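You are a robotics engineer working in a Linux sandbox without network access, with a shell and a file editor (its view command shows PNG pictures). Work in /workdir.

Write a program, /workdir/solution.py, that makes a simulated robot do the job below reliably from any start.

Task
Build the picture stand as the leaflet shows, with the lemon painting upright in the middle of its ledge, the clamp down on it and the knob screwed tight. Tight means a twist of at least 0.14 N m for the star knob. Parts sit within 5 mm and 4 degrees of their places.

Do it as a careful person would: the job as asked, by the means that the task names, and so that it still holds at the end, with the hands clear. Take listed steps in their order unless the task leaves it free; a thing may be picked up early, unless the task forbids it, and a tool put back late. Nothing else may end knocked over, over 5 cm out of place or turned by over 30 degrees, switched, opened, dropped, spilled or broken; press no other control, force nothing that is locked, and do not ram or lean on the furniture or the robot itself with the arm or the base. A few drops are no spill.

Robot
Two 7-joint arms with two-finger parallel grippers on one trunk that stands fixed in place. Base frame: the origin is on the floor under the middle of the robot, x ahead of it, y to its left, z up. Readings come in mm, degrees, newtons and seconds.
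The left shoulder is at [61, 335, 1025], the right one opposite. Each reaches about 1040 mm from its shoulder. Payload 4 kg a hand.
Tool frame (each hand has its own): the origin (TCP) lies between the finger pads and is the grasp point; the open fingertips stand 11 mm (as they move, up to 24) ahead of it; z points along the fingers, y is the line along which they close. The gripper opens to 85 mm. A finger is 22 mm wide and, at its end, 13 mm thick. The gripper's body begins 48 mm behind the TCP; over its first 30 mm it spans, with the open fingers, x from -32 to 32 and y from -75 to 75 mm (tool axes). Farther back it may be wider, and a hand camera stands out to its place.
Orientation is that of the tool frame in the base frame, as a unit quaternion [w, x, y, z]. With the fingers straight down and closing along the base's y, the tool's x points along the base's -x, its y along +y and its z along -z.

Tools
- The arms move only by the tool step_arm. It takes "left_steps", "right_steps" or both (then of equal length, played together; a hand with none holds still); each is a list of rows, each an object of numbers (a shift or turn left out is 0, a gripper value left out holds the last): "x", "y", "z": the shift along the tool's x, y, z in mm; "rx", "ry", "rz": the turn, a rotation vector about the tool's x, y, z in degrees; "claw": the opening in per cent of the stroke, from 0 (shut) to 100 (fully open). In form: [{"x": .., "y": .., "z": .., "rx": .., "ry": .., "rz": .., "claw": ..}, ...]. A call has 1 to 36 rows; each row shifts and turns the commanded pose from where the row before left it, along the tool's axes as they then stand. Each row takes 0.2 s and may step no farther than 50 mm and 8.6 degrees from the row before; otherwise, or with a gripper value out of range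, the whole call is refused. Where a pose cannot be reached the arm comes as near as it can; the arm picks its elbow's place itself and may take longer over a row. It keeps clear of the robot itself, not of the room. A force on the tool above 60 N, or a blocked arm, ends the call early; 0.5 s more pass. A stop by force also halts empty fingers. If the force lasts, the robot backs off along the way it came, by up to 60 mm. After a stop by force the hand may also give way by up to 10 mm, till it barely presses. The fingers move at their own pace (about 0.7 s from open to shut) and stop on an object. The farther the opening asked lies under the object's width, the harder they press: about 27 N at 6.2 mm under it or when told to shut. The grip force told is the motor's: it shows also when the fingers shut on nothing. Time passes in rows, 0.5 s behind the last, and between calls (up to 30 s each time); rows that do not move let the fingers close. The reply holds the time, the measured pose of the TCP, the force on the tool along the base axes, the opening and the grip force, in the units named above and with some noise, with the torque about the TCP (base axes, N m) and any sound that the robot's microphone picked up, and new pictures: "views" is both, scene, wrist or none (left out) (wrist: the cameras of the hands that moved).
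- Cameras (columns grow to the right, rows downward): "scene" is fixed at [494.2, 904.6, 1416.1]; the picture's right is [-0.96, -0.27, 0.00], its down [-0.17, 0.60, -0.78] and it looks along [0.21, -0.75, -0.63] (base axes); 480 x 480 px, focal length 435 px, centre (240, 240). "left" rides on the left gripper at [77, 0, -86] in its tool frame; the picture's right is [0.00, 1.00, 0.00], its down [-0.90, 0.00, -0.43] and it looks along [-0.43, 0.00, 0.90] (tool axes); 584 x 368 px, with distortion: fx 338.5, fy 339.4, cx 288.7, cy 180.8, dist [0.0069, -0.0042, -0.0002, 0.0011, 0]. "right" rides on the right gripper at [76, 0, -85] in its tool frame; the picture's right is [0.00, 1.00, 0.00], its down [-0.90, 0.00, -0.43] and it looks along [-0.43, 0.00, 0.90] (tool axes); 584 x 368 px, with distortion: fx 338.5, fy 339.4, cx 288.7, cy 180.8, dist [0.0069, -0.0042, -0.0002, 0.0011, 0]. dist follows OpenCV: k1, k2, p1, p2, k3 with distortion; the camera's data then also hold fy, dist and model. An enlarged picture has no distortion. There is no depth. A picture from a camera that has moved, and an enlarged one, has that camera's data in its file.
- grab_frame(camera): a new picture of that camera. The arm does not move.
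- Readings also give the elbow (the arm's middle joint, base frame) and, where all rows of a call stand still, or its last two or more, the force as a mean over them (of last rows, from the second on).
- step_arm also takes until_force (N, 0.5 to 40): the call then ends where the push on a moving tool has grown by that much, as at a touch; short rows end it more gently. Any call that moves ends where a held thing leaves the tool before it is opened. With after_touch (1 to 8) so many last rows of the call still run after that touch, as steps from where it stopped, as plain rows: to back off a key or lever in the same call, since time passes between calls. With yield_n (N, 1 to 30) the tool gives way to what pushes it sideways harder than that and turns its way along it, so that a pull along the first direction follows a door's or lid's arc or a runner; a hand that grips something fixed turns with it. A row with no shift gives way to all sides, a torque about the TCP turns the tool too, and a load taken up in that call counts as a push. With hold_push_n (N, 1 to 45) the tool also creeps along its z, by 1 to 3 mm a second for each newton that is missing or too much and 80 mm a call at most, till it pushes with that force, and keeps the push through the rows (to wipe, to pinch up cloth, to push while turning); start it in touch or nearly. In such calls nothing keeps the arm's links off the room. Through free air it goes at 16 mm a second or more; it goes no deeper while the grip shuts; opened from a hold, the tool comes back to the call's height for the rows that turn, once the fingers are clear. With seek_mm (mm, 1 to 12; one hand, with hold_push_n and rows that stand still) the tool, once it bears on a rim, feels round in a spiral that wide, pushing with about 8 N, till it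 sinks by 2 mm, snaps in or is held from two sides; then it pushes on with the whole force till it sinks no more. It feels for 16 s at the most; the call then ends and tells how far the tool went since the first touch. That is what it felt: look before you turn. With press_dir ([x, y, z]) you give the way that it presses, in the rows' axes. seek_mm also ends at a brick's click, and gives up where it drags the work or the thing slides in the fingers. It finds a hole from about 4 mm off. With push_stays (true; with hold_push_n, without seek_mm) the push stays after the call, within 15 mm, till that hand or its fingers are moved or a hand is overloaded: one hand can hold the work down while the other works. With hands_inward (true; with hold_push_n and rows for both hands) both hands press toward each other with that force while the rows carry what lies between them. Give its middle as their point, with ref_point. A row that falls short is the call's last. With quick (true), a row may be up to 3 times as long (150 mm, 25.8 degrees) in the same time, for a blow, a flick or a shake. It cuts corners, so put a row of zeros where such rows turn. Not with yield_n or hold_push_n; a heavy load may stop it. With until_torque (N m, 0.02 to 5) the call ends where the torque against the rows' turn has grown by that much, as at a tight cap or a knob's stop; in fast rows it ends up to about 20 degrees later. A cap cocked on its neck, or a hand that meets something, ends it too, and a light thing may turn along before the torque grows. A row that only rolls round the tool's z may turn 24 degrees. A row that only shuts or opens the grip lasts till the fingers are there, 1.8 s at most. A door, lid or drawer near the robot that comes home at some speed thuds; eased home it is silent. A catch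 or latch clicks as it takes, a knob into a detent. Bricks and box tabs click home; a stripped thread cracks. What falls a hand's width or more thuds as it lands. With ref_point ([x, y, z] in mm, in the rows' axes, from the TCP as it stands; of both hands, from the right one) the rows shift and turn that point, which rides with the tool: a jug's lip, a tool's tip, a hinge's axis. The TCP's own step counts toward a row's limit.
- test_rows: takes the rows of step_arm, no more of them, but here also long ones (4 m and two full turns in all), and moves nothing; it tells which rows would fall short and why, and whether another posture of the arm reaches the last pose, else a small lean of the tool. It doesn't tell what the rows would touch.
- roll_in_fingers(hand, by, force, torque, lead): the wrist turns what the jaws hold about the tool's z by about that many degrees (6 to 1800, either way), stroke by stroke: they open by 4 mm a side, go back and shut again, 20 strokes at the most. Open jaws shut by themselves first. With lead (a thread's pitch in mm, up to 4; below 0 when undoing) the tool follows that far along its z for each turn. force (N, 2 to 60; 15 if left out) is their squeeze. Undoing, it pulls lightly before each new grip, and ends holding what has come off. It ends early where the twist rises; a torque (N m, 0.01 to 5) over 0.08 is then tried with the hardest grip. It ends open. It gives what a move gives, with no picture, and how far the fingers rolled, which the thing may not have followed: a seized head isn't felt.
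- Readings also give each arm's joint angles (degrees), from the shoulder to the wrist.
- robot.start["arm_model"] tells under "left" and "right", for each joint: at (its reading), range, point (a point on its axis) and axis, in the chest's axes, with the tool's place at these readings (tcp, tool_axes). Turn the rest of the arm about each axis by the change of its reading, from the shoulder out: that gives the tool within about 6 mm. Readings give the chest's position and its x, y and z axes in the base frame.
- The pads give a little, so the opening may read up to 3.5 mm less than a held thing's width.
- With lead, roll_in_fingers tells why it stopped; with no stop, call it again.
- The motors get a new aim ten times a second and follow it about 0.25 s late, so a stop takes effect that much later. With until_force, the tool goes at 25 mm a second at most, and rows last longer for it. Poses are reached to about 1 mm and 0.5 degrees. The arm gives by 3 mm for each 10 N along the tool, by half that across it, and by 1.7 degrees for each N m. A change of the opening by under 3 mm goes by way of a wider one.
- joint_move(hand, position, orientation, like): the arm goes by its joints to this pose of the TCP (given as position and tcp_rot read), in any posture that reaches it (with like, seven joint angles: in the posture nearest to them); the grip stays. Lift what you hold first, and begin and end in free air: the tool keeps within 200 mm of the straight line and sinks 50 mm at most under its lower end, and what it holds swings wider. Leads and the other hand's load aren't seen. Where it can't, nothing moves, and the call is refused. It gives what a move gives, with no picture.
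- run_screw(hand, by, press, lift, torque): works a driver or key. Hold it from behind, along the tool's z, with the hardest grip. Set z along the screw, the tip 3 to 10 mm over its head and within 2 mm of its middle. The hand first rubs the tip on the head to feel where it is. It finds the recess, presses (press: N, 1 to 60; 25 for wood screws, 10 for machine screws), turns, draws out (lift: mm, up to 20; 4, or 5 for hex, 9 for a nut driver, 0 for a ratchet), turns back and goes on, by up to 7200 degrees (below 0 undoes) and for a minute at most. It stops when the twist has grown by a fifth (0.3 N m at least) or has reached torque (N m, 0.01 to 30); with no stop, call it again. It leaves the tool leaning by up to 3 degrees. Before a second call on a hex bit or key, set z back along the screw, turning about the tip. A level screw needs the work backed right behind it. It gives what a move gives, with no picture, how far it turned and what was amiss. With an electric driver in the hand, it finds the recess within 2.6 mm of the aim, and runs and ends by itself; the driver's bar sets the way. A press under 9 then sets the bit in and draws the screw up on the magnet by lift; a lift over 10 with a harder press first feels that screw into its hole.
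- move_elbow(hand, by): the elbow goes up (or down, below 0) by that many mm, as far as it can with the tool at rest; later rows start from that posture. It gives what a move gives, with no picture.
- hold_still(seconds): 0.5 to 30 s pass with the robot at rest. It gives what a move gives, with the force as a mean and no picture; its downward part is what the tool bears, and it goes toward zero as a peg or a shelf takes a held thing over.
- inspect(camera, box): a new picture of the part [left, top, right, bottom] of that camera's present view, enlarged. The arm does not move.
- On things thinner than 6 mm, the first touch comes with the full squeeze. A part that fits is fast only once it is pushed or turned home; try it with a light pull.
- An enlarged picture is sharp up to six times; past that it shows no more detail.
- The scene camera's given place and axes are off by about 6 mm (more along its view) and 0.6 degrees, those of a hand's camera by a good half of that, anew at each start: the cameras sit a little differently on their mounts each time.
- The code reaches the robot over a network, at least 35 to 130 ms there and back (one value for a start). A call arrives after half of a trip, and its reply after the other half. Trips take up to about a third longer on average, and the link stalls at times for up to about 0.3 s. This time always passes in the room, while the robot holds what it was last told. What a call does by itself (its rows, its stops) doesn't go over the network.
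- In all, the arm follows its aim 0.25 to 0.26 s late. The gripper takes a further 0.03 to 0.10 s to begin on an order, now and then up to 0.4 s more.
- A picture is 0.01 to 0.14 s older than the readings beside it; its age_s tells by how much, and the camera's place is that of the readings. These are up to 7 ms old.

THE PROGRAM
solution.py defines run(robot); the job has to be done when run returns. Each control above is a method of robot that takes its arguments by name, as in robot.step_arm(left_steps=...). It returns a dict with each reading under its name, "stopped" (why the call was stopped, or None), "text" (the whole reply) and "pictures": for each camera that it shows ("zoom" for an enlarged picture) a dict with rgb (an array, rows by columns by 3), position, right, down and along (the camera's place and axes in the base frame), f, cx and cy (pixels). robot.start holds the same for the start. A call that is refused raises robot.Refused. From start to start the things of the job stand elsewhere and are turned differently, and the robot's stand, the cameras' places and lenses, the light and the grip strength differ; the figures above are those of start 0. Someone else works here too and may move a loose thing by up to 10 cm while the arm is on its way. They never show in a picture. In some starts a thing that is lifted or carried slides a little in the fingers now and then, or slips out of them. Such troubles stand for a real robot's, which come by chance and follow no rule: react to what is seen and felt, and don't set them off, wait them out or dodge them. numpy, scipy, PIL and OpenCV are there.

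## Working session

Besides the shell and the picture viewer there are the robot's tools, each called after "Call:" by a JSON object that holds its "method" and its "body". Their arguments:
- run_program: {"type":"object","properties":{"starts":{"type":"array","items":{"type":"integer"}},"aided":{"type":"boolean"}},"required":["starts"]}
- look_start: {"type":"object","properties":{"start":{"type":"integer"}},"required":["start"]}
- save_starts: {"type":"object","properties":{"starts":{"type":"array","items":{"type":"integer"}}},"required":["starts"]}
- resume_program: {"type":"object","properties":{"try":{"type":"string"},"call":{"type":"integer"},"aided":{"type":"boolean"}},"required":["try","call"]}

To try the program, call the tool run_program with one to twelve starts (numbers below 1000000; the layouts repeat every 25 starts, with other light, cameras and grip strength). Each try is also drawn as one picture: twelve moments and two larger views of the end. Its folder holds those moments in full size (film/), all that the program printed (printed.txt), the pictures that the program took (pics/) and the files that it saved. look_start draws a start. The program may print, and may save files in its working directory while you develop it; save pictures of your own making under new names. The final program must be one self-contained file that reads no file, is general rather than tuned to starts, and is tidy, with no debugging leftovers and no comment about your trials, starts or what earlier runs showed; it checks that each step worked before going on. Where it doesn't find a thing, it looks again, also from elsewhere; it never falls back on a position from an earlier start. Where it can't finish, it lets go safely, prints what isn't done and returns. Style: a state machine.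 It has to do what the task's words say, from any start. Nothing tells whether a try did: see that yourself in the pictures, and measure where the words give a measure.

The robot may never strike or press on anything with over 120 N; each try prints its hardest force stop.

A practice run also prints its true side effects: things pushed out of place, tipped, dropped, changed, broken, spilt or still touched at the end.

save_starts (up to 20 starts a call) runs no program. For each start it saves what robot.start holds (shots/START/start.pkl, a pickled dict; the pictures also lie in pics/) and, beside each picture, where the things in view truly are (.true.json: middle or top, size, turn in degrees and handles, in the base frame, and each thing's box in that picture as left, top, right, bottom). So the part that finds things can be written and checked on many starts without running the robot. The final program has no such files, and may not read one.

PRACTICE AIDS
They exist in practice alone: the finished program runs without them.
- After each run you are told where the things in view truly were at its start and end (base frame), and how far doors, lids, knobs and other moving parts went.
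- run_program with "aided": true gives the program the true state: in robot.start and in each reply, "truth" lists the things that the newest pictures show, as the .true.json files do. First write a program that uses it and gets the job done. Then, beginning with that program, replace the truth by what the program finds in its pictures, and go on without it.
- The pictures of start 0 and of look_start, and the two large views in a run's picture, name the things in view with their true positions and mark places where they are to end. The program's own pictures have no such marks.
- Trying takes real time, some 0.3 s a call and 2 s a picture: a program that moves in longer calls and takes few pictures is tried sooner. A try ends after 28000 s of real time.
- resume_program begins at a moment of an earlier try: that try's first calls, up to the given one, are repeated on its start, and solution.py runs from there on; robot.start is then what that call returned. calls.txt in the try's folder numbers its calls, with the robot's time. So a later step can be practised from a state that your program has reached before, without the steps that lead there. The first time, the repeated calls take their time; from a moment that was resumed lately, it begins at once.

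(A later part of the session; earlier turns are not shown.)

```bash
cd /workdir && ls && cat build.sh final.sh; cat /tmp/st.py; cat /tmp/sum.sh; cat /tmp/w1.py; cat /tmp/t24.py
```

```text
build.sh
dev
final.sh
mont.py
pics
runs
shots
solution.py
start0
tab.py
#!/bin/bash
# usage: build.sh letters [extra files]
cd /workdir/dev; L=$1; shift
cat $(for ((i=0;i<${#L};i++)); do ls ${L:$i:1}_*.py; done) "$@" > ../solution.py
python3 -c "import ast;ast.parse(open('/workdir/solution.py').read())"; wc -l ../solution.py
#!/bin/bash
cd /workdir; ./build.sh abcdefghijklmno z_run.py >/dev/null; grep -v '# DEV$' solution.py > /tmp/f.py; cp /tmp/f.py solution.py
python3 -c "import ast;ast.parse(open('/workdir/solution.py').read())"; python3 -m pyflakes solution.py 2>&1 | head; wc -l solution.py; grep -n "dev_\|DEV\|open(" solution.py; awk 'length>120' solution.py | cut -c1-60
# load a pickled state offline
exec(open('/workdir/dev/off.py').read()); exec(load_code(*'abcdefghijklmnop')); exec(open('/workdir/dev/y_dev.py').read())
import pickle
class U(pickle.Unpickler):
    def find_class(s,m,n):
        if n in globals() and not m.startswith(('numpy','scipy','builtins','functools')): return globals()[n]
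        return super().find_class(m,n)
def state(path):
    (b,name),n=U(open(path,'rb')).load(); fresh=make_parts()
    for k,q in b.parts.items():
        for a in ('grips','shape','rests','layings','twins','lookalikes','seat','entry'): setattr(q,a,getattr(fresh[k],a))
    vars(b).setdefault('moves',Counter()); vars(b.cell).setdefault('touched',None)
    return b
from collections import Counter
def desc(grip,gs): return dict(Counter(tuple(int(v) for v in np.round(grip.poses[g][:3,2]*10))+(int(np.sign(np.round(grip.poses[g][2,0],2))),) for g in gs))
def why(b,name):
    c=b.cell; pl=b.planner; p=b.parts[name]
    for arm in c.arms:
        sp=Space(arm.kin,c.obstacles(p),TRUNK)
        for grip in p.grips:
            al=np.arange(len(grip.cost))
            take=Choices(sp,grip.poses,grip.width,takings(p,p.pose),al,grip.width+14); put=Choices(sp,grip.poses,grip.width,[(partial(putting,w),0) for w,_ in pl.ways_in(p)],al,grip.width+14)
            both=np.intersect1d(take.grasp,put.grasp)
            print(arm.name,grip.width,len(al),'\n take',desc(grip,set(take.grasp)),'\n put',desc(grip,set(put.grasp)),'\n both',desc(grip,both))
            if len(both): print(' tracks put',desc(grip,put.tracks(both)),'take',desc(grip,take.tracks(both)))
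#!/bin/bash
# condensed story of tries
for d in "$@"; do echo "== $d"; python3 - "$d" <<'P'
import sys,re
out=[]
for l in open(sys.argv[1]+'/printed.txt'):
    l=l.rstrip()
    m=re.match(r'\[(\d+)\] t=(\d+) cpu=\d+ (\w+)(.*)',l)
    if m:
        if m[3] in('take','draw_near'): out.append(f"\n[{m[1]}]{m[3]} "+' '.join(m[4].split(' cost')[0].split())+(' fit' if 'fits' in l else ' lay'))
        elif m[3] in('put_back','take_again','push_back','finish','give_up','tighten'): out.append(f'[{m[1]}]{m[3]}')
        last=m[2]
    elif l.startswith('    at '): w=re.match(r'    at [a-z ]+ (\S+) (\w+)',l); out.append(w[1]+('!' if w[2]=='True' else ''))
    elif l.startswith('    felt'): out.append('~'+l.split()[2])
    elif l.startswith('    seated'): out.append('seated'+l[l.index('['):])
    elif re.match(r'    (touch|pull|height)',l): out.append(' '.join(l.split()[:3])[:22])
    elif re.match(r'Trouble|Not |No |Cannot|The stand|Traceback',l) or 'heard' in l or 'found' in l and 'REFUSED' not in l: out.append('<'+l.strip()[:95]+'>')
    elif 'STOP' in l and 'left the tool' not in l and 'torque' not in l: out.append('<'+l.strip()[:110]+'>')
print(' '.join(out),'t',last)
P
done
exec(open('/tmp/st.py').read())
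def why(b,name,pose=None):
    c=b.cell; pl=b.planner; p=b.parts[name]; pose=p.pose if pose is None else pose
    for arm in c.arms:
        sp=Space(arm.kin,c.obstacles(p),TRUNK)
        for grip in p.grips:
            al=np.arange(len(grip.cost))
            take=Choices(sp,grip.poses,grip.width,[(partial(taking,pose),0.0)],al,grip.width+14); put=Choices(sp,grip.poses,grip.width,[(partial(putting,w),0) for w,_ in pl.ways_in(p)],al,grip.width+14)
            both=np.intersect1d(take.grasp,put.grasp)
            print(arm.name,grip.width,len(al),'\n take',desc(grip,set(take.grasp)),'\n put',desc(grip,set(put.grasp)),'\n both',desc(grip,both))
            pt=put.tracks(np.unique(put.grasp)); print(' all put tracks',desc(grip,pt), min([v[0] for v in pt.values()],default=None))
            if len(both): print(' tracks put',desc(grip,put.tracks(both)),'take',desc(grip,take.tracks(both)))
exec(open('/workdir/dev/off.py').read()); exec(load_code(*'abcdefghijkl'))
np.set_printoptions(precision=0,suppress=True,linewidth=190)
for s in map(int,sys.argv[1:]):
    c=known(s) if s<100 else synthetic(s); P=c.parts; pl=Planner(c); t=time.time()
    site,awk=pl.choose_site(); out=[f'{time.time()-t:.0f}s']
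    def relay(p):
        t0=time.time(); q=pl.relay(p,site)
        if q is None: out.append(f'[{p.name} NO RELAY]'); return False
        if q.purpose=='draw':
            d=inv(p.pose)@q.way[-1]; c.drawn=c.drawn@d; P['rest'].pose=q.way[-1]@inv(IN_REST)
            ang=difference(q.take_path[5]@inv(q.grasp),p.pose)[1]
            out.append(f'[DRAW {q.arm.name[0]}{q.cost:.0f} tip {ang:.0f} by {q.way[-1][:2,3]-p.pose[:2,3]} {heading(d):.0f} grasp {q.grasp[:3,3]} {time.time()-t0:.0f}s]'); p.pose=q.way[-1]; return True
        p.pose=q.way[-1]; out.append(f'[{p.name}->{q.arm.name[0]}{q.cost:.0f} {p.pose[:2,3]}]'); return True
    for p in awk: relay(p)
    q=pl.move(P['base'],P['base'].pose,[(way_down(site),0)]); out.append('base '+('----' if q is None else f'{q.arm.name[0]}{q.cost:.0f}'))
    P['base'].pose=site
    for n in ORDER:
        p=P[n]
        for k in range(3):
            q=pl.fitting(p,p.pose)
            if q or not relay(p): break
        out.append(f'{n[:5]} '+('----' if q is None else f'{q.arm.name[0]}{q.cost:.0f}'))
        p.pose=site@BEAM@p.seat; p.fitted=True
    if not close_to(c.drawn,np.eye(4),46,27.5):
        q=pl.pushing_back(P['rest']); out.append('PUSH '+('----' if q is None else f'{q.arm.name[0]}{q.cost:.0f} left {difference(q.way[-1],P["rest"].pose@inv(c.drawn))}'))
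    print('==',s,site[:2,3],round(heading(site)),*out,round(time.time()-t),flush=True)
```

```bash
cd /workdir/dev && cat j_find.py m_eyes.py
```

```text
# ------------------------------------------------------------ finding things

DIRECTIONS = 16
LEMON_SPOTS = {"lemon": ((-35, 48), (35, 48), (0, 72)), "teal": ((-70, 130), (70, 130), (40, 145), (-40, 145)),
               "cloth": ((-85, 12), (85, 12))}


def table_colour(pictures, table):
    grid = Grid(560.0, 900.0, -420.0, 600.0, 8.0)
    return np.median(np.concatenate([
        p.from_above(p.tone, grid, table)[p.from_above(p.unblocked(), grid, table, cv2.INTER_NEAREST) > 0]
        for p in pictures]), 0)


def colour_of(picture, material, blur=1.0):
    """An image in which the material stands out from the table, and a mask of where it may be."""
    ratio = cv2.GaussianBlur(picture.tone, (0, 0), blur) / picture.arm.table_colour + 0.02
    light, blue = ratio.mean(2), ratio[..., 2] / ratio[..., 0]
    if material == "beech":
        return np.log(light), (light > 1.06) & (blue < 1.13)
    if material == "walnut":
        purple = np.log(ratio[..., 0] * ratio[..., 2] / ratio[..., 1] ** 2)
        return 6.0 * np.clip(purple, 0.0, 0.06), (purple > 0.025) & (blue < 1.11)
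    if material == "plastic":
        return np.log(blue), (light < 1.15) & (blue > 1.17) & (blue < 1.42)
    if material == "canvas":
        return np.clip((blue - 1.3) / 0.2, 0.0, 1.0) * light ** 2 * 0.5, blue > 1.35
    masks = {"teal": blue > 1.4, "lemon": blue < 0.75, "cloth": (blue > 1.07) & (blue < 1.35),
             "paper": (light > 1.15) & (blue > 1.13), "off table": blue > 1.09}
    return light, masks[material]


class Overhead:
    """Where a material and its edges lie on level planes, by the vote of several pictures."""

    def __init__(self, pictures, grid, material, hiders=None):
        self.grid, self.layers, self.sources = grid, {}, []
        for picture in pictures:
            scale = (picture.pose[2, 3] - TABLE_HEIGHT + 40.0) / picture.f
            contrast, mask = colour_of(picture, material, float(np.clip(0.6 * grid.step / scale, 0.8, 6.0)))
            seen = picture.unblocked(hiders) > 0
            self.sources.append((picture, np.dstack([contrast, mask, seen]).astype(np.float32)))

    def layer(self, z):
        """Edge strength by outward direction, the material's share, and the number of views."""
        z = 4.0 * round(z / 4.0)
        if z not in self.layers:
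            total = np.zeros((4,) + self.grid.shape, np.float32)
            for picture, image in self.sources:
                contrast, mask, seen = cv2.split(picture.from_above(image, self.grid, z))
                seen = cv2.erode((seen > 0.99).astype(np.float32), np.ones((3, 3)))
                gx, gy = (-cv2.Sobel(contrast, cv2.CV_32F, *order, scale=0.125) for order in ((0, 1), (1, 0)))
                norm = np.sqrt(gx ** 2 + gy ** 2 + 0.03 ** 2)
                total += seen * np.stack([gx / norm, gy / norm, mask, seen])
            gx, gy, share = total[:3] / np.maximum(total[3], 1.0)
            size = np.hypot(gx, gy) + 1e-6
            angles = np.arange(DIRECTIONS) * 2 * np.pi / DIRECTIONS
            edges = [np.maximum(gx * float(np.cos(a)) + gy * float(np.sin(a)), 0) ** 3 / size ** 2 for a in angles]
            self.layers[z] = [cv2.dilate(e, np.ones((2, 2))) for e in edges], share, total[3]
        return self.layers[z]


def top_outline(shape, rest):
    """Points of a resting shape's outline from above, with outward angles and weights."""
    rows = shape.rows
    n1, n2, tangent = (rows[:, k:k + 3] @ rest[:3, :3].T for k in (6, 9, 3))
    outward = unit(np.cross(tangent, EZ))
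    outward *= np.sign((outward * (n1 + n2)).sum(1, keepdims=True))
    points = apply(rest, rows[:, :3]) + rows[:, 12:13] * (outward + 0.5 * EZ)
    keep = (np.maximum(n1[:, 2], n2[:, 2]) > 0.3) & (np.minimum(n1[:, 2], n2[:, 2]) < 0.1)
    keep &= (np.abs(tangent[:, 2]) < 0.7) & (np.abs((outward * (n1 + n2)).sum(1)) > 0.3)
    beside = points + 2.5 * outward
    beside[:, 2] = -5.0
    keep &= ~hidden(1e5 * EZ, beside, shape.boxes.at(rest))
    points, angle = points[keep], np.arctan2(outward[keep, 1], outward[keep, 0])
    side = np.round(angle / (np.pi / 2) + 0.01).astype(int) % 4
    chosen = [np.flatnonzero(side == k) for k in range(4)]
    chosen = [c[np.linspace(0, len(c) - 1, min(len(c) // 2 + 1, 12)).astype(int)] for c in chosen if len(c)]
    return [(points[c], angle[c]) for c in chosen]


def likely_poses(part, rest, overhead, table, count=6):
    """The best matches of a resting part's outline, as (score, pose)."""
    grid, sides = overhead.grid, top_outline(part.shape, rest)
    period = 360.0
    for twin in part.lookalikes:
        R = (rest @ twin @ inv(rest))[:3, :3]
        if R[2, 2] > 0.99 and abs(heading(R)) > 1.0:
            period = min(period, abs(heading(R)))
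    reach = max(np.linalg.norm(points[:, :2], axis=1).max() for points, _ in sides)
    yaws = np.linspace(0.0, period, int(np.radians(period) * max(reach, 35.0) / (2.2 * grid.step)) + 1)[:-1]
    pad, (h, w) = int(reach / grid.step) + 4, grid.shape
    padded = {}

    def shifted(z, index, xy):
        key = round(z / 4.0), index
        if key not in padded:
            edges, share, _ = overhead.layer(z)
            padded[key] = np.pad(share if index is None else edges[index], pad)
        r, c = np.round(xy / grid.step).astype(int) + pad
        return padded[key][r:r + h, c:c + w]

    peaks = []
    for yaw in yaws:
        R = rot(EZ, yaw)[:2, :2]
        edge, inside = np.ones((h, w), np.float32), np.zeros((h, w), np.float32)
        for points, angles in sides:
            angles = angles + np.radians(yaw)
            bins = np.round(angles * DIRECTIONS / (2 * np.pi)).astype(int) % DIRECTIONS
            spots, heights = points[:, :2] @ R.T, table + points[:, 2]
            inner = spots - 4.5 * np.c_[np.cos(angles), np.sin(angles)]
            edge *= 0.15 + sum(shifted(*v) for v in zip(heights, bins, spots)) / len(spots)
            inside += sum(shifted(z, None, xy) for z, xy in zip(heights[::3], inner[::3])) / len(inner[::3])
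        score = (edge ** (1.0 / len(sides)) - 0.15) * (0.3 + 0.7 * inside / len(sides))
        for _ in range(3):
            _, best, _, (c, r) = cv2.minMaxLoc(score)
            peaks.append((best, *grid.place(r - 0.5, c - 0.5), yaw))
            cv2.circle(score, (c, r), int(15.0 / grid.step), 0.0, -1)
    kept = []
    for peak in sorted(peaks, reverse=True):
        if len(kept) < count and all(np.hypot(peak[1] - k[1], peak[2] - k[2]) > 14.0
                                     or abs(wrap((peak[3] - k[3]) * 360.0 / period)) * period / 360.0 > 20.0
                                     for k in kept):
            kept.append(peak)
    return [(score, frame((x, y, table), rot(EZ, yaw)) @ rest) for score, x, y, yaw in kept]


def lemons_seen(T, pictures, blockers):
    """From -1 to 1: how well the colours on the painting's face agree with the pose T."""
    votes = []
    for picture, solids in zip(pictures, blockers):
        eye = picture.pose[:3, 3]
        if unit(apply(inv(T), eye) - 80.0 * EZ)[1] > -0.2:
            continue
        for material, spots in LEMON_SPOTS.items():
            points = apply(T, [(x, -9.0, z) for x, z in spots])
            pixels = picture.project(points)[0]
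            pixels = pixels[picture.inside(pixels, 3.0) & ~hidden(eye, points, solids)].round().astype(int)
            if len(pixels):
                votes += list(2.0 * colour_of(picture, material)[1][pixels[:, 1], pixels[:, 0]] - 1.0)
    return sum(votes) / (len(votes) + 2.0)


def on_table(shape, T, shift_spread=4.0):
    """The freedom of a shape that lies on the table."""
    return Freedom(frame(apply(T, shape.middle)),
                   (shift_spread, shift_spread, 0, 0, 0, 1.5 + 50.0 * shift_spread / shape.size))


def telling(shape, T=np.eye(4)):
    """From 0 to 1 for each axis: how well a turn about it shows in the shape at the pose T."""
    extent = np.ptp(apply(T, shape.boxes.corners()), axis=0)
    return np.minimum((extent @ extent - extent ** 2) / 170.0 ** 2, 1.0)


def refit(part, T, pictures, things, reach=6.0):
    """The body of a part that lies as in the pose T, and near it."""
    starts, bodies = [T], []
    if in_its_rest(part, T):
        starts += [stood_up(T) @ shift(z=z) @ turn(EX, lean) @ shift(z=-z) for z in (8, 160) for lean in (3.5, -3.5)]
    for start in starts:
        lean = [Freedom(start, (0, 0, 0, 1.0, 0, 0))] if len(starts) > 1 else []
        bodies.append(Body(part.shape, start, on_table(part.shape, start), *lean))
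        fit_bodies(bodies[-1:], pictures, things, reach)
        if bodies[-1].support > 0.7:
            break
    return max(bodies, key=lambda body: body.support)


def refit_propped(part, T, pictures, things):
    """The body of a part that is near the pose T and may be tilted any way."""
    spread = np.r_[np.full(3, 6.0), 2.0 + 6.0 * telling(part.shape) ** 0.25]
    body = Body(part.shape, T, Freedom(T @ frame(part.shape.middle), spread))
    fit_bodies([body], pictures, things, 9.0)
    return body


def locate(part, pictures, overhead, rests, things, table, fit=refit, tries=5):
    """The best reading of where a part lies, clear of the known things, as (quality, pose)."""
    candidates = [c for rest in rests for c in likely_poses(part, rest, overhead, table, 8 if len(rests) < 9 else 3)]
    candidates.sort(key=lambda c: -c[0])
    candidates = [(score, T) for score, T in candidates if gap(part.shape.boxes.at(T[None]), things)[0] > -8.0]
    results = [(0.0, None)]
    for score, T in candidates[:tries]:
        if score < max(0.2, 0.6 * candidates[0][0]):
            break
        body = fit(part, T, pictures, things)
        pose, quality = body.pose, np.sqrt(score * body.support) * min(1.0, body.seen / 60.0)
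        if part.material == "canvas":
            blockers = [Boxes.join([p.blockers, things]) for p in pictures]
            agreement, k = max((lemons_seen(pose @ twin, pictures, blockers), -k)
                               for k, twin in enumerate(part.lookalikes))
            pose, quality = pose @ part.lookalikes[-k], quality * (0.8 + 0.3 * agreement)
        if gap(part.shape.boxes.at(pose[None]), things)[0] > -5.0:
            results.append((quality, pose))
    print("   ", part.name, [round(float(r[0]), 2) for r in results[1:]])  # DEV
    return max(results, key=lambda r: r[0])


def locate_upset(part, pictures, overhead, things, table):
    """As locate, for a part that has fallen and may have come to lie on something."""
    flat = locate(part, pictures, overhead, part.rests, things, table, tries=8)
    if flat[0] > 0.75:
        return flat
    rests = part.rests + [T for rest in part.rests for T in part.shape.propped_poses(rest)]
    quality, pose = locate(part, pictures, overhead, rests, things, table, refit_propped, 16)
    propped = pose is not None and gap(part.shape.boxes.at(pose[None]), things)[0] < 5.0
    return (quality, pose) if quality > flat[0] + (0.04 if propped else 0.12) else flat


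def survey_room(room, pictures):
    """Finds the table's front edge, the wall at its right end and the leaflet's foot."""
    grid = Grid(380.0, 1200.0, -800.0, 800.0, 4.0)
    xs = grid.place(np.arange(grid.shape[0]), np.zeros(grid.shape[0]))[:, 0]
    ys = grid.y0 + 4.0 * np.arange(grid.shape[1])
    _, off, views_seen = Overhead(pictures, grid, "off table").layer(room.table)

    def border(places, share, seen):
        """Where, along the places, what isn't the table gives way to the table."""
        vote = np.cumsum((2.0 * share - 1.0) * np.minimum(seen, 20.0))
        return places[np.argmax(vote)] + grid.step / 2 if vote.max() > 40.0 else None

    seen = views_seen > 0
    middle = seen & (np.abs(ys - 50.0) < 450.0)
    room.front = border(xs[xs < 700], *(v[xs < 700] for v in share_of(off, middle, 1))) or room.front
    band = seen & ((xs > room.front + 30.0) & (xs < 900.0))[:, None]
    wall = border(ys[ys < -400], *(v[ys < -400] for v in share_of(off, band, 0)))
    room.wall = room.wall if wall is None else wall + 5.0
    paper = Overhead(pictures, grid, "paper").layer(room.table)[1] > 0.7
    paper &= (xs > 760.0)[:, None] & (ys > room.wall + 200.0)
    paper = ndimage.binary_opening(ndimage.binary_closing(paper, iterations=2), iterations=2)
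    labels, n = ndimage.label(paper)
    if n:
        sheet = labels == 1 + np.argmax(np.bincount(labels.ravel())[1:])
        foot = np.c_[xs[sheet.argmax(0)], ys][sheet.any(0)]
        room.place_leaflet(foot)


def share_of(values, where, axis):
    count = where.sum(axis)
    return (values * where).sum(axis) / np.maximum(count, 1), count


# ------------------------------------------------------ watching the work

FOUND = 0.38
FINDING_ORDER = ("base", "painting", "ledge", "mast", "rail", "right post", "left post", "clamp", "knob", "block")
UNSURE = (3.0, 3.0, 5.0, 2.0, 2.0, 2.0)

# How a fitted part settles in its play: the pivot's height, the shift back, the lean and the spread of all that.
SETTLING = {"mast": (14.0, 0.0, -1.05, (0.2, 0.1, 0.4, 0.3, 0.3, 0.4)),
            "right post": (14.0, 0.0, -0.95, (0.2, 0.1, 0.4, 0.15, 0.2, 0.4)),
            "left post": (14.0, 0.0, -0.95, (0.2, 0.1, 0.4, 0.15, 0.2, 0.4)),
            "ledge": (0.0, 0.2, 0.0, (0.4, 0.3, 0.2, 0.3, 0.15, 0.6)),
            "rail": (0.0, 2.5, -0.4, (0.8, 0.5, 0.4, 0.4, 0.2, 0.3)),
            "painting": (0.0, -0.5, -1.8, (1.5, 1.0, 0.3, 0.5, 0.15, 0.6)),
            "clamp": (0.0, 3.2, -1.2, (1.2, 0.8, 0.6, 0.3, 0.3, 0.4))}


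def in_fingers(part, tool):
    """The freedom of a held part: it slides and turns between the pads, and hardly otherwise."""
    about_x, _, about_z = 0.3 * telling(part.shape, part.hold)
    return Freedom(tool, (4.0, 0.12, 4.0, about_x, 4.0, about_z))


def settled(part, base):
    """The likely pose of a part in the stand, and its freedom there."""
    height, back, lean, spread = SETTLING[part.name]
    pivot = base @ BEAM @ part.seat @ shift(0.0, back, height) @ turn(EX, lean)
    return pivot @ shift(z=-height), Freedom(pivot, spread)


def unsettled(part, pose):
    """The pose and the freedom of a part that is only thought to be at that pose."""
    return pose, Freedom(pose, np.r_[np.ones(3), telling(part.shape) ** 0.75] * UNSURE)


def borne_out(body):
    return body.seen > 25.0 and body.support > 0.42 and body.weakest > 0.2


class Eyes:
    """Finds the parts and measures where they are."""

    def __init__(self, cell):
        self.cell, self.parts, self.room = cell, cell.parts, cell.room

    def free_arms(self):
        return [arm for arm in self.cell.arms if not arm.load]

    def survey(self, variety=0.0):
        pictures = []
        for arm in self.free_arms()[::-1]:
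            self.cell.park(self.cell.rig.other(arm))
            pictures += self.cell.survey(arm, variety)
        return pictures

    def learn_room(self, pictures):
        self.room.table = calibrate(self.cell.arms, pictures)
        for arm in self.cell.arms:
            arm.table_colour = table_colour([p for p in pictures if p.arm is arm], self.room.table)
        survey_room(self.room, pictures)

    def missing(self):
        return [self.parts[name] for name in FINDING_ORDER if self.parts[name].pose is None]

    def find(self, pictures, centre=None):
        """Looks in the pictures for the missing parts, on the whole table or round the centre."""
        low, high = np.array([self.room.front - 10.0, self.room.wall]), np.array([1100.0, self.room.wall + 1260.0])
        if centre is not None:
            centre = np.clip(centre[:2], low, high)
            low, high = np.maximum(low, centre - 260.0), np.minimum(high, centre + 260.0)
        grid, overheads = Grid(low[0], high[0], low[1], high[1], 2.5), {}
        adrift = self.stand() if self.parts["base"].pose is None else []
        hiders = self.cell.things(*adrift)
        for part in self.missing():
            if part.material not in overheads:
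                overheads[part.material] = Overhead(pictures, grid, part.material, hiders)
            overhead, things = overheads[part.material], self.cell.things(*adrift)
            if part.upset and centre is not None:
                quality, pose = locate_upset(part, pictures, overhead, things, self.room.table)
            else:
                rests = part.rests if part.upset else part.rests[:1]
                quality, pose = locate(part, pictures, overhead, rests, things, self.room.table)
            if quality > FOUND:
                dev_found(self, part, pose, pictures)  # DEV
                self.place(part, pose)

    def place(self, part, pose):
        """Notes where a part was found, and so where the things that go with it are."""
        part.pose = pose
        if in_its_rest(part, pose) and self.parts["rest"].pose is None:
            self.cell.note_rest(rest_under(pose))
        knob, block = self.parts["knob"], self.parts["block"]
        if part in (knob, block) and knob.pose is not None and over_the_block(knob, knob.pose, block):
            knob.pose = block.pose @ IN_BLOCK @ turn(EZ, heading(inv(block.pose) @ knob.pose))
        if part.name == "base":
            for member in self.stand()[1:]:
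                member.pose = pose @ BEAM @ member.seat

    def find_on_stand(self, part, pictures):
        """Looks along the part's way to its seat for it; notes it as fitted or as stuck on the way."""
        self.measure(pictures)
        seat, things, bodies = settled(part, self.parts["base"].pose)[0], self.cell.things(part), []
        for height in np.arange(0.0, part.entry - 2.0, 9.0):
            body = Body(part.shape, *unsettled(part, seat @ shift(z=height)))
            fit_bodies([body], pictures, things, 6.0)
            bodies.append(body)
        body = max(bodies, key=lambda body: body.support + body.weakest)
        dev_confirm(self, part, body, pictures)  # DEV
        if borne_out(body) and body.support + body.weakest > 0.85:
            part.pose, part.fitted = body.pose, self.in_place(part, body.pose)
            part.stuck = not part.fitted

    def in_place(self, part, pose):
        """Whether a part at that pose sits where it belongs in the stand."""
        off = inv(self.parts["base"].pose @ BEAM @ part.seat) @ pose
        return off[2, 3] < 3.0 and close_to(off, np.eye(4), 6.5, 4.0)

    def look_at_stand(self):
        """Pictures of the whole stand from two sides."""
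        beam, pictures = self.parts["base"].pose @ BEAM, []
        points = apply(beam, list(itertools.product((-110.0, 110.0), (-45.0,), (10.0, 130.0, 250.0))))
        for arm in self.free_arms():
            side = rot(EZ, -35.0 if arm.name == "left" else 35.0) @ beam[:3, 1]
            if self.watch(arm, points, lambda direction: 1.0 - direction @ side):
                pictures.append(self.cell.picture(arm))
        return pictures

    def look_about(self, centre):
        """Pictures of a place on the table from above and from two sides."""
        arm = min(self.free_arms(), key=lambda arm: np.linalg.norm(arm.kin.shoulder - centre))
        self.cell.park(self.cell.rig.other(arm))
        target, pictures = np.r_[centre[:2], self.room.table], []
        for azimuth, elevation in ((0.0, 80.0), (50.0, 62.0), (-50.0, 62.0)):
            offsets = list(itertools.product((0.0, 70.0, 140.0), (0.0, -20.0, 20.0), (0.0, -10.0, -20.0, -30.0)))
            poses = [views(target, 400.0 + d, azimuth + a, elevation + e, np.arange(0.0, 360.0, 45.0))
                     for d, a, e in offsets]
            costs = np.repeat(np.abs(offsets) @ (0.3, 1.0, 2.0), 8)
            if self.cell.go_to_any(arm, np.concatenate(poses), costs):
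                pictures.append(self.cell.picture(arm))
        return pictures

    def confirm(self, part, pictures, enough=25.0):
        """Refits a part that lies on the table; false if enough of it should show but it isn't there."""
        body = refit(part, part.pose, pictures, self.cell.things(part))
        dev_confirm(self, part, body, pictures)  # DEV
        if borne_out(body):
            part.pose = body.pose
        return borne_out(body) or body.seen < enough

    def review(self, pictures):
        """Notes which of the loose parts in view are no longer at their places."""
        for part in self.parts.values():
            loose = part.pose is not None and part.hold is None and not (part.fitted or part.stuck)
            if loose and part.name in FINDING_ORDER and not self.confirm(part, pictures, 4.0 * part.shape.size):
                self.cell.lose(part)

    def stand(self):
        return [self.parts["base"]] + [self.parts[name] for name in ORDER if self.parts[name].fitted]

    def measure(self, pictures, arm=None, fresh=(), holder=None):
        """Refits the stand, or else a holder, and what the arm holds; fresh parts were just let go.

        Returns each part's body.
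        """
        base, *members = group = [holder] if holder else self.stand()
        slide = on_table(base.shape, base.pose)
        bodies = {base: Body(base.shape, base.pose, slide)}
        for part in members:
            known = part.name in SETTLING and part not in fresh
            pose, play = settled(part, base.pose) if known else unsettled(part, part.pose)
            bodies[part] = Body(part.shape, pose, slide, play)
        if arm:
            tool = next((p.tool for p in pictures if p.arm is arm), arm.pose)
            bodies[arm.load] = Body(arm.load.shape, tool @ self.rough_hold(arm, tool, pictures),
                                    in_fingers(arm.load, tool))
        fit_bodies(list(bodies.values()), pictures, self.cell.things(*bodies), 5.0)
        dev_measure(self, bodies, pictures, arm)  # DEV
        if sum(bodies[part].seen * (bodies[part].support - 0.35) for part in group) < 20.0:
            raise Moved(base)
        for part in group:
            part.pose = bodies[part].pose
        if arm:
            if not borne_out(bodies[arm.load]):
                raise BadHold(f"cannot make out how the {arm.load.name} sits in the fingers")
            arm.load.hold = inv(tool) @ bodies[arm.load].pose
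        return bodies

    def rough_hold(self, arm, tool, pictures):
        """How the held part sits in the fingers, even if it has slid far."""
        part, things, best = arm.load, self.cell.things(), None
        slides = sorted(itertools.product((0.0, -10.0, 10.0), (0.0, -10.0, 10.0), (0, -7, 7, -14, 14, -24, 24)),
                        key=np.linalg.norm)
        for x, z, angle in slides:
            body = Body(part.shape, tool @ shift(x, 0.0, z) @ turn(EY, angle) @ part.hold, in_fingers(part, tool))
            fit_bodies([body], pictures, things, 8.0)
            if best is None or body.support + body.weakest > best.support + best.weakest + 0.05:
                best = body
            if borne_out(best) and best.support + best.weakest > 1.1:
                break
        return inv(tool) @ best.pose

    def watch(self, arm, points, skew, keep_clear=None):
        """Takes the arm's camera to where it sees the points; skew tells from 0 to 1 how bad a line of sight is."""
        middle = (points.min(0) + points.max(0)) / 2
        size = np.linalg.norm(points - middle, axis=1).max()
        hiders = Boxes.join([self.cell.things()] + ([] if keep_clear is None else [keep_clear]))
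        up = (self.parts["base"].pose @ BEAM)[:3, 2]
        rolls, poses, costs = np.arange(0.0, 360.0, 45.0), [], []
        for azimuth, elevation in itertools.product(np.arange(-180.0, 180.0, 15.0), (10.0, 25.0, 40.0, 55.0, 70.0)):
            direction = rot(EZ, azimuth) @ rot(EY, elevation) @ EX
            covered = hidden(middle - 330.0 * direction, points - 4.0 * direction, hiders, 1.0).mean()
            cost = 200.0 * covered + 130.0 * skew(direction) + 120.0 * max(0.0, 0.45 + direction @ up)
            for distance in (260.0, 340.0, 430.0):
                poses.append(views(middle, distance, azimuth, elevation, rolls))
                costs.append(np.full(len(rolls), cost + 0.1 * distance + 300.0 * max(0.0, size / distance - 0.45)))
        return self.cell.go_to_any(arm, np.concatenate(poses), np.concatenate(costs), keep_clear)
```

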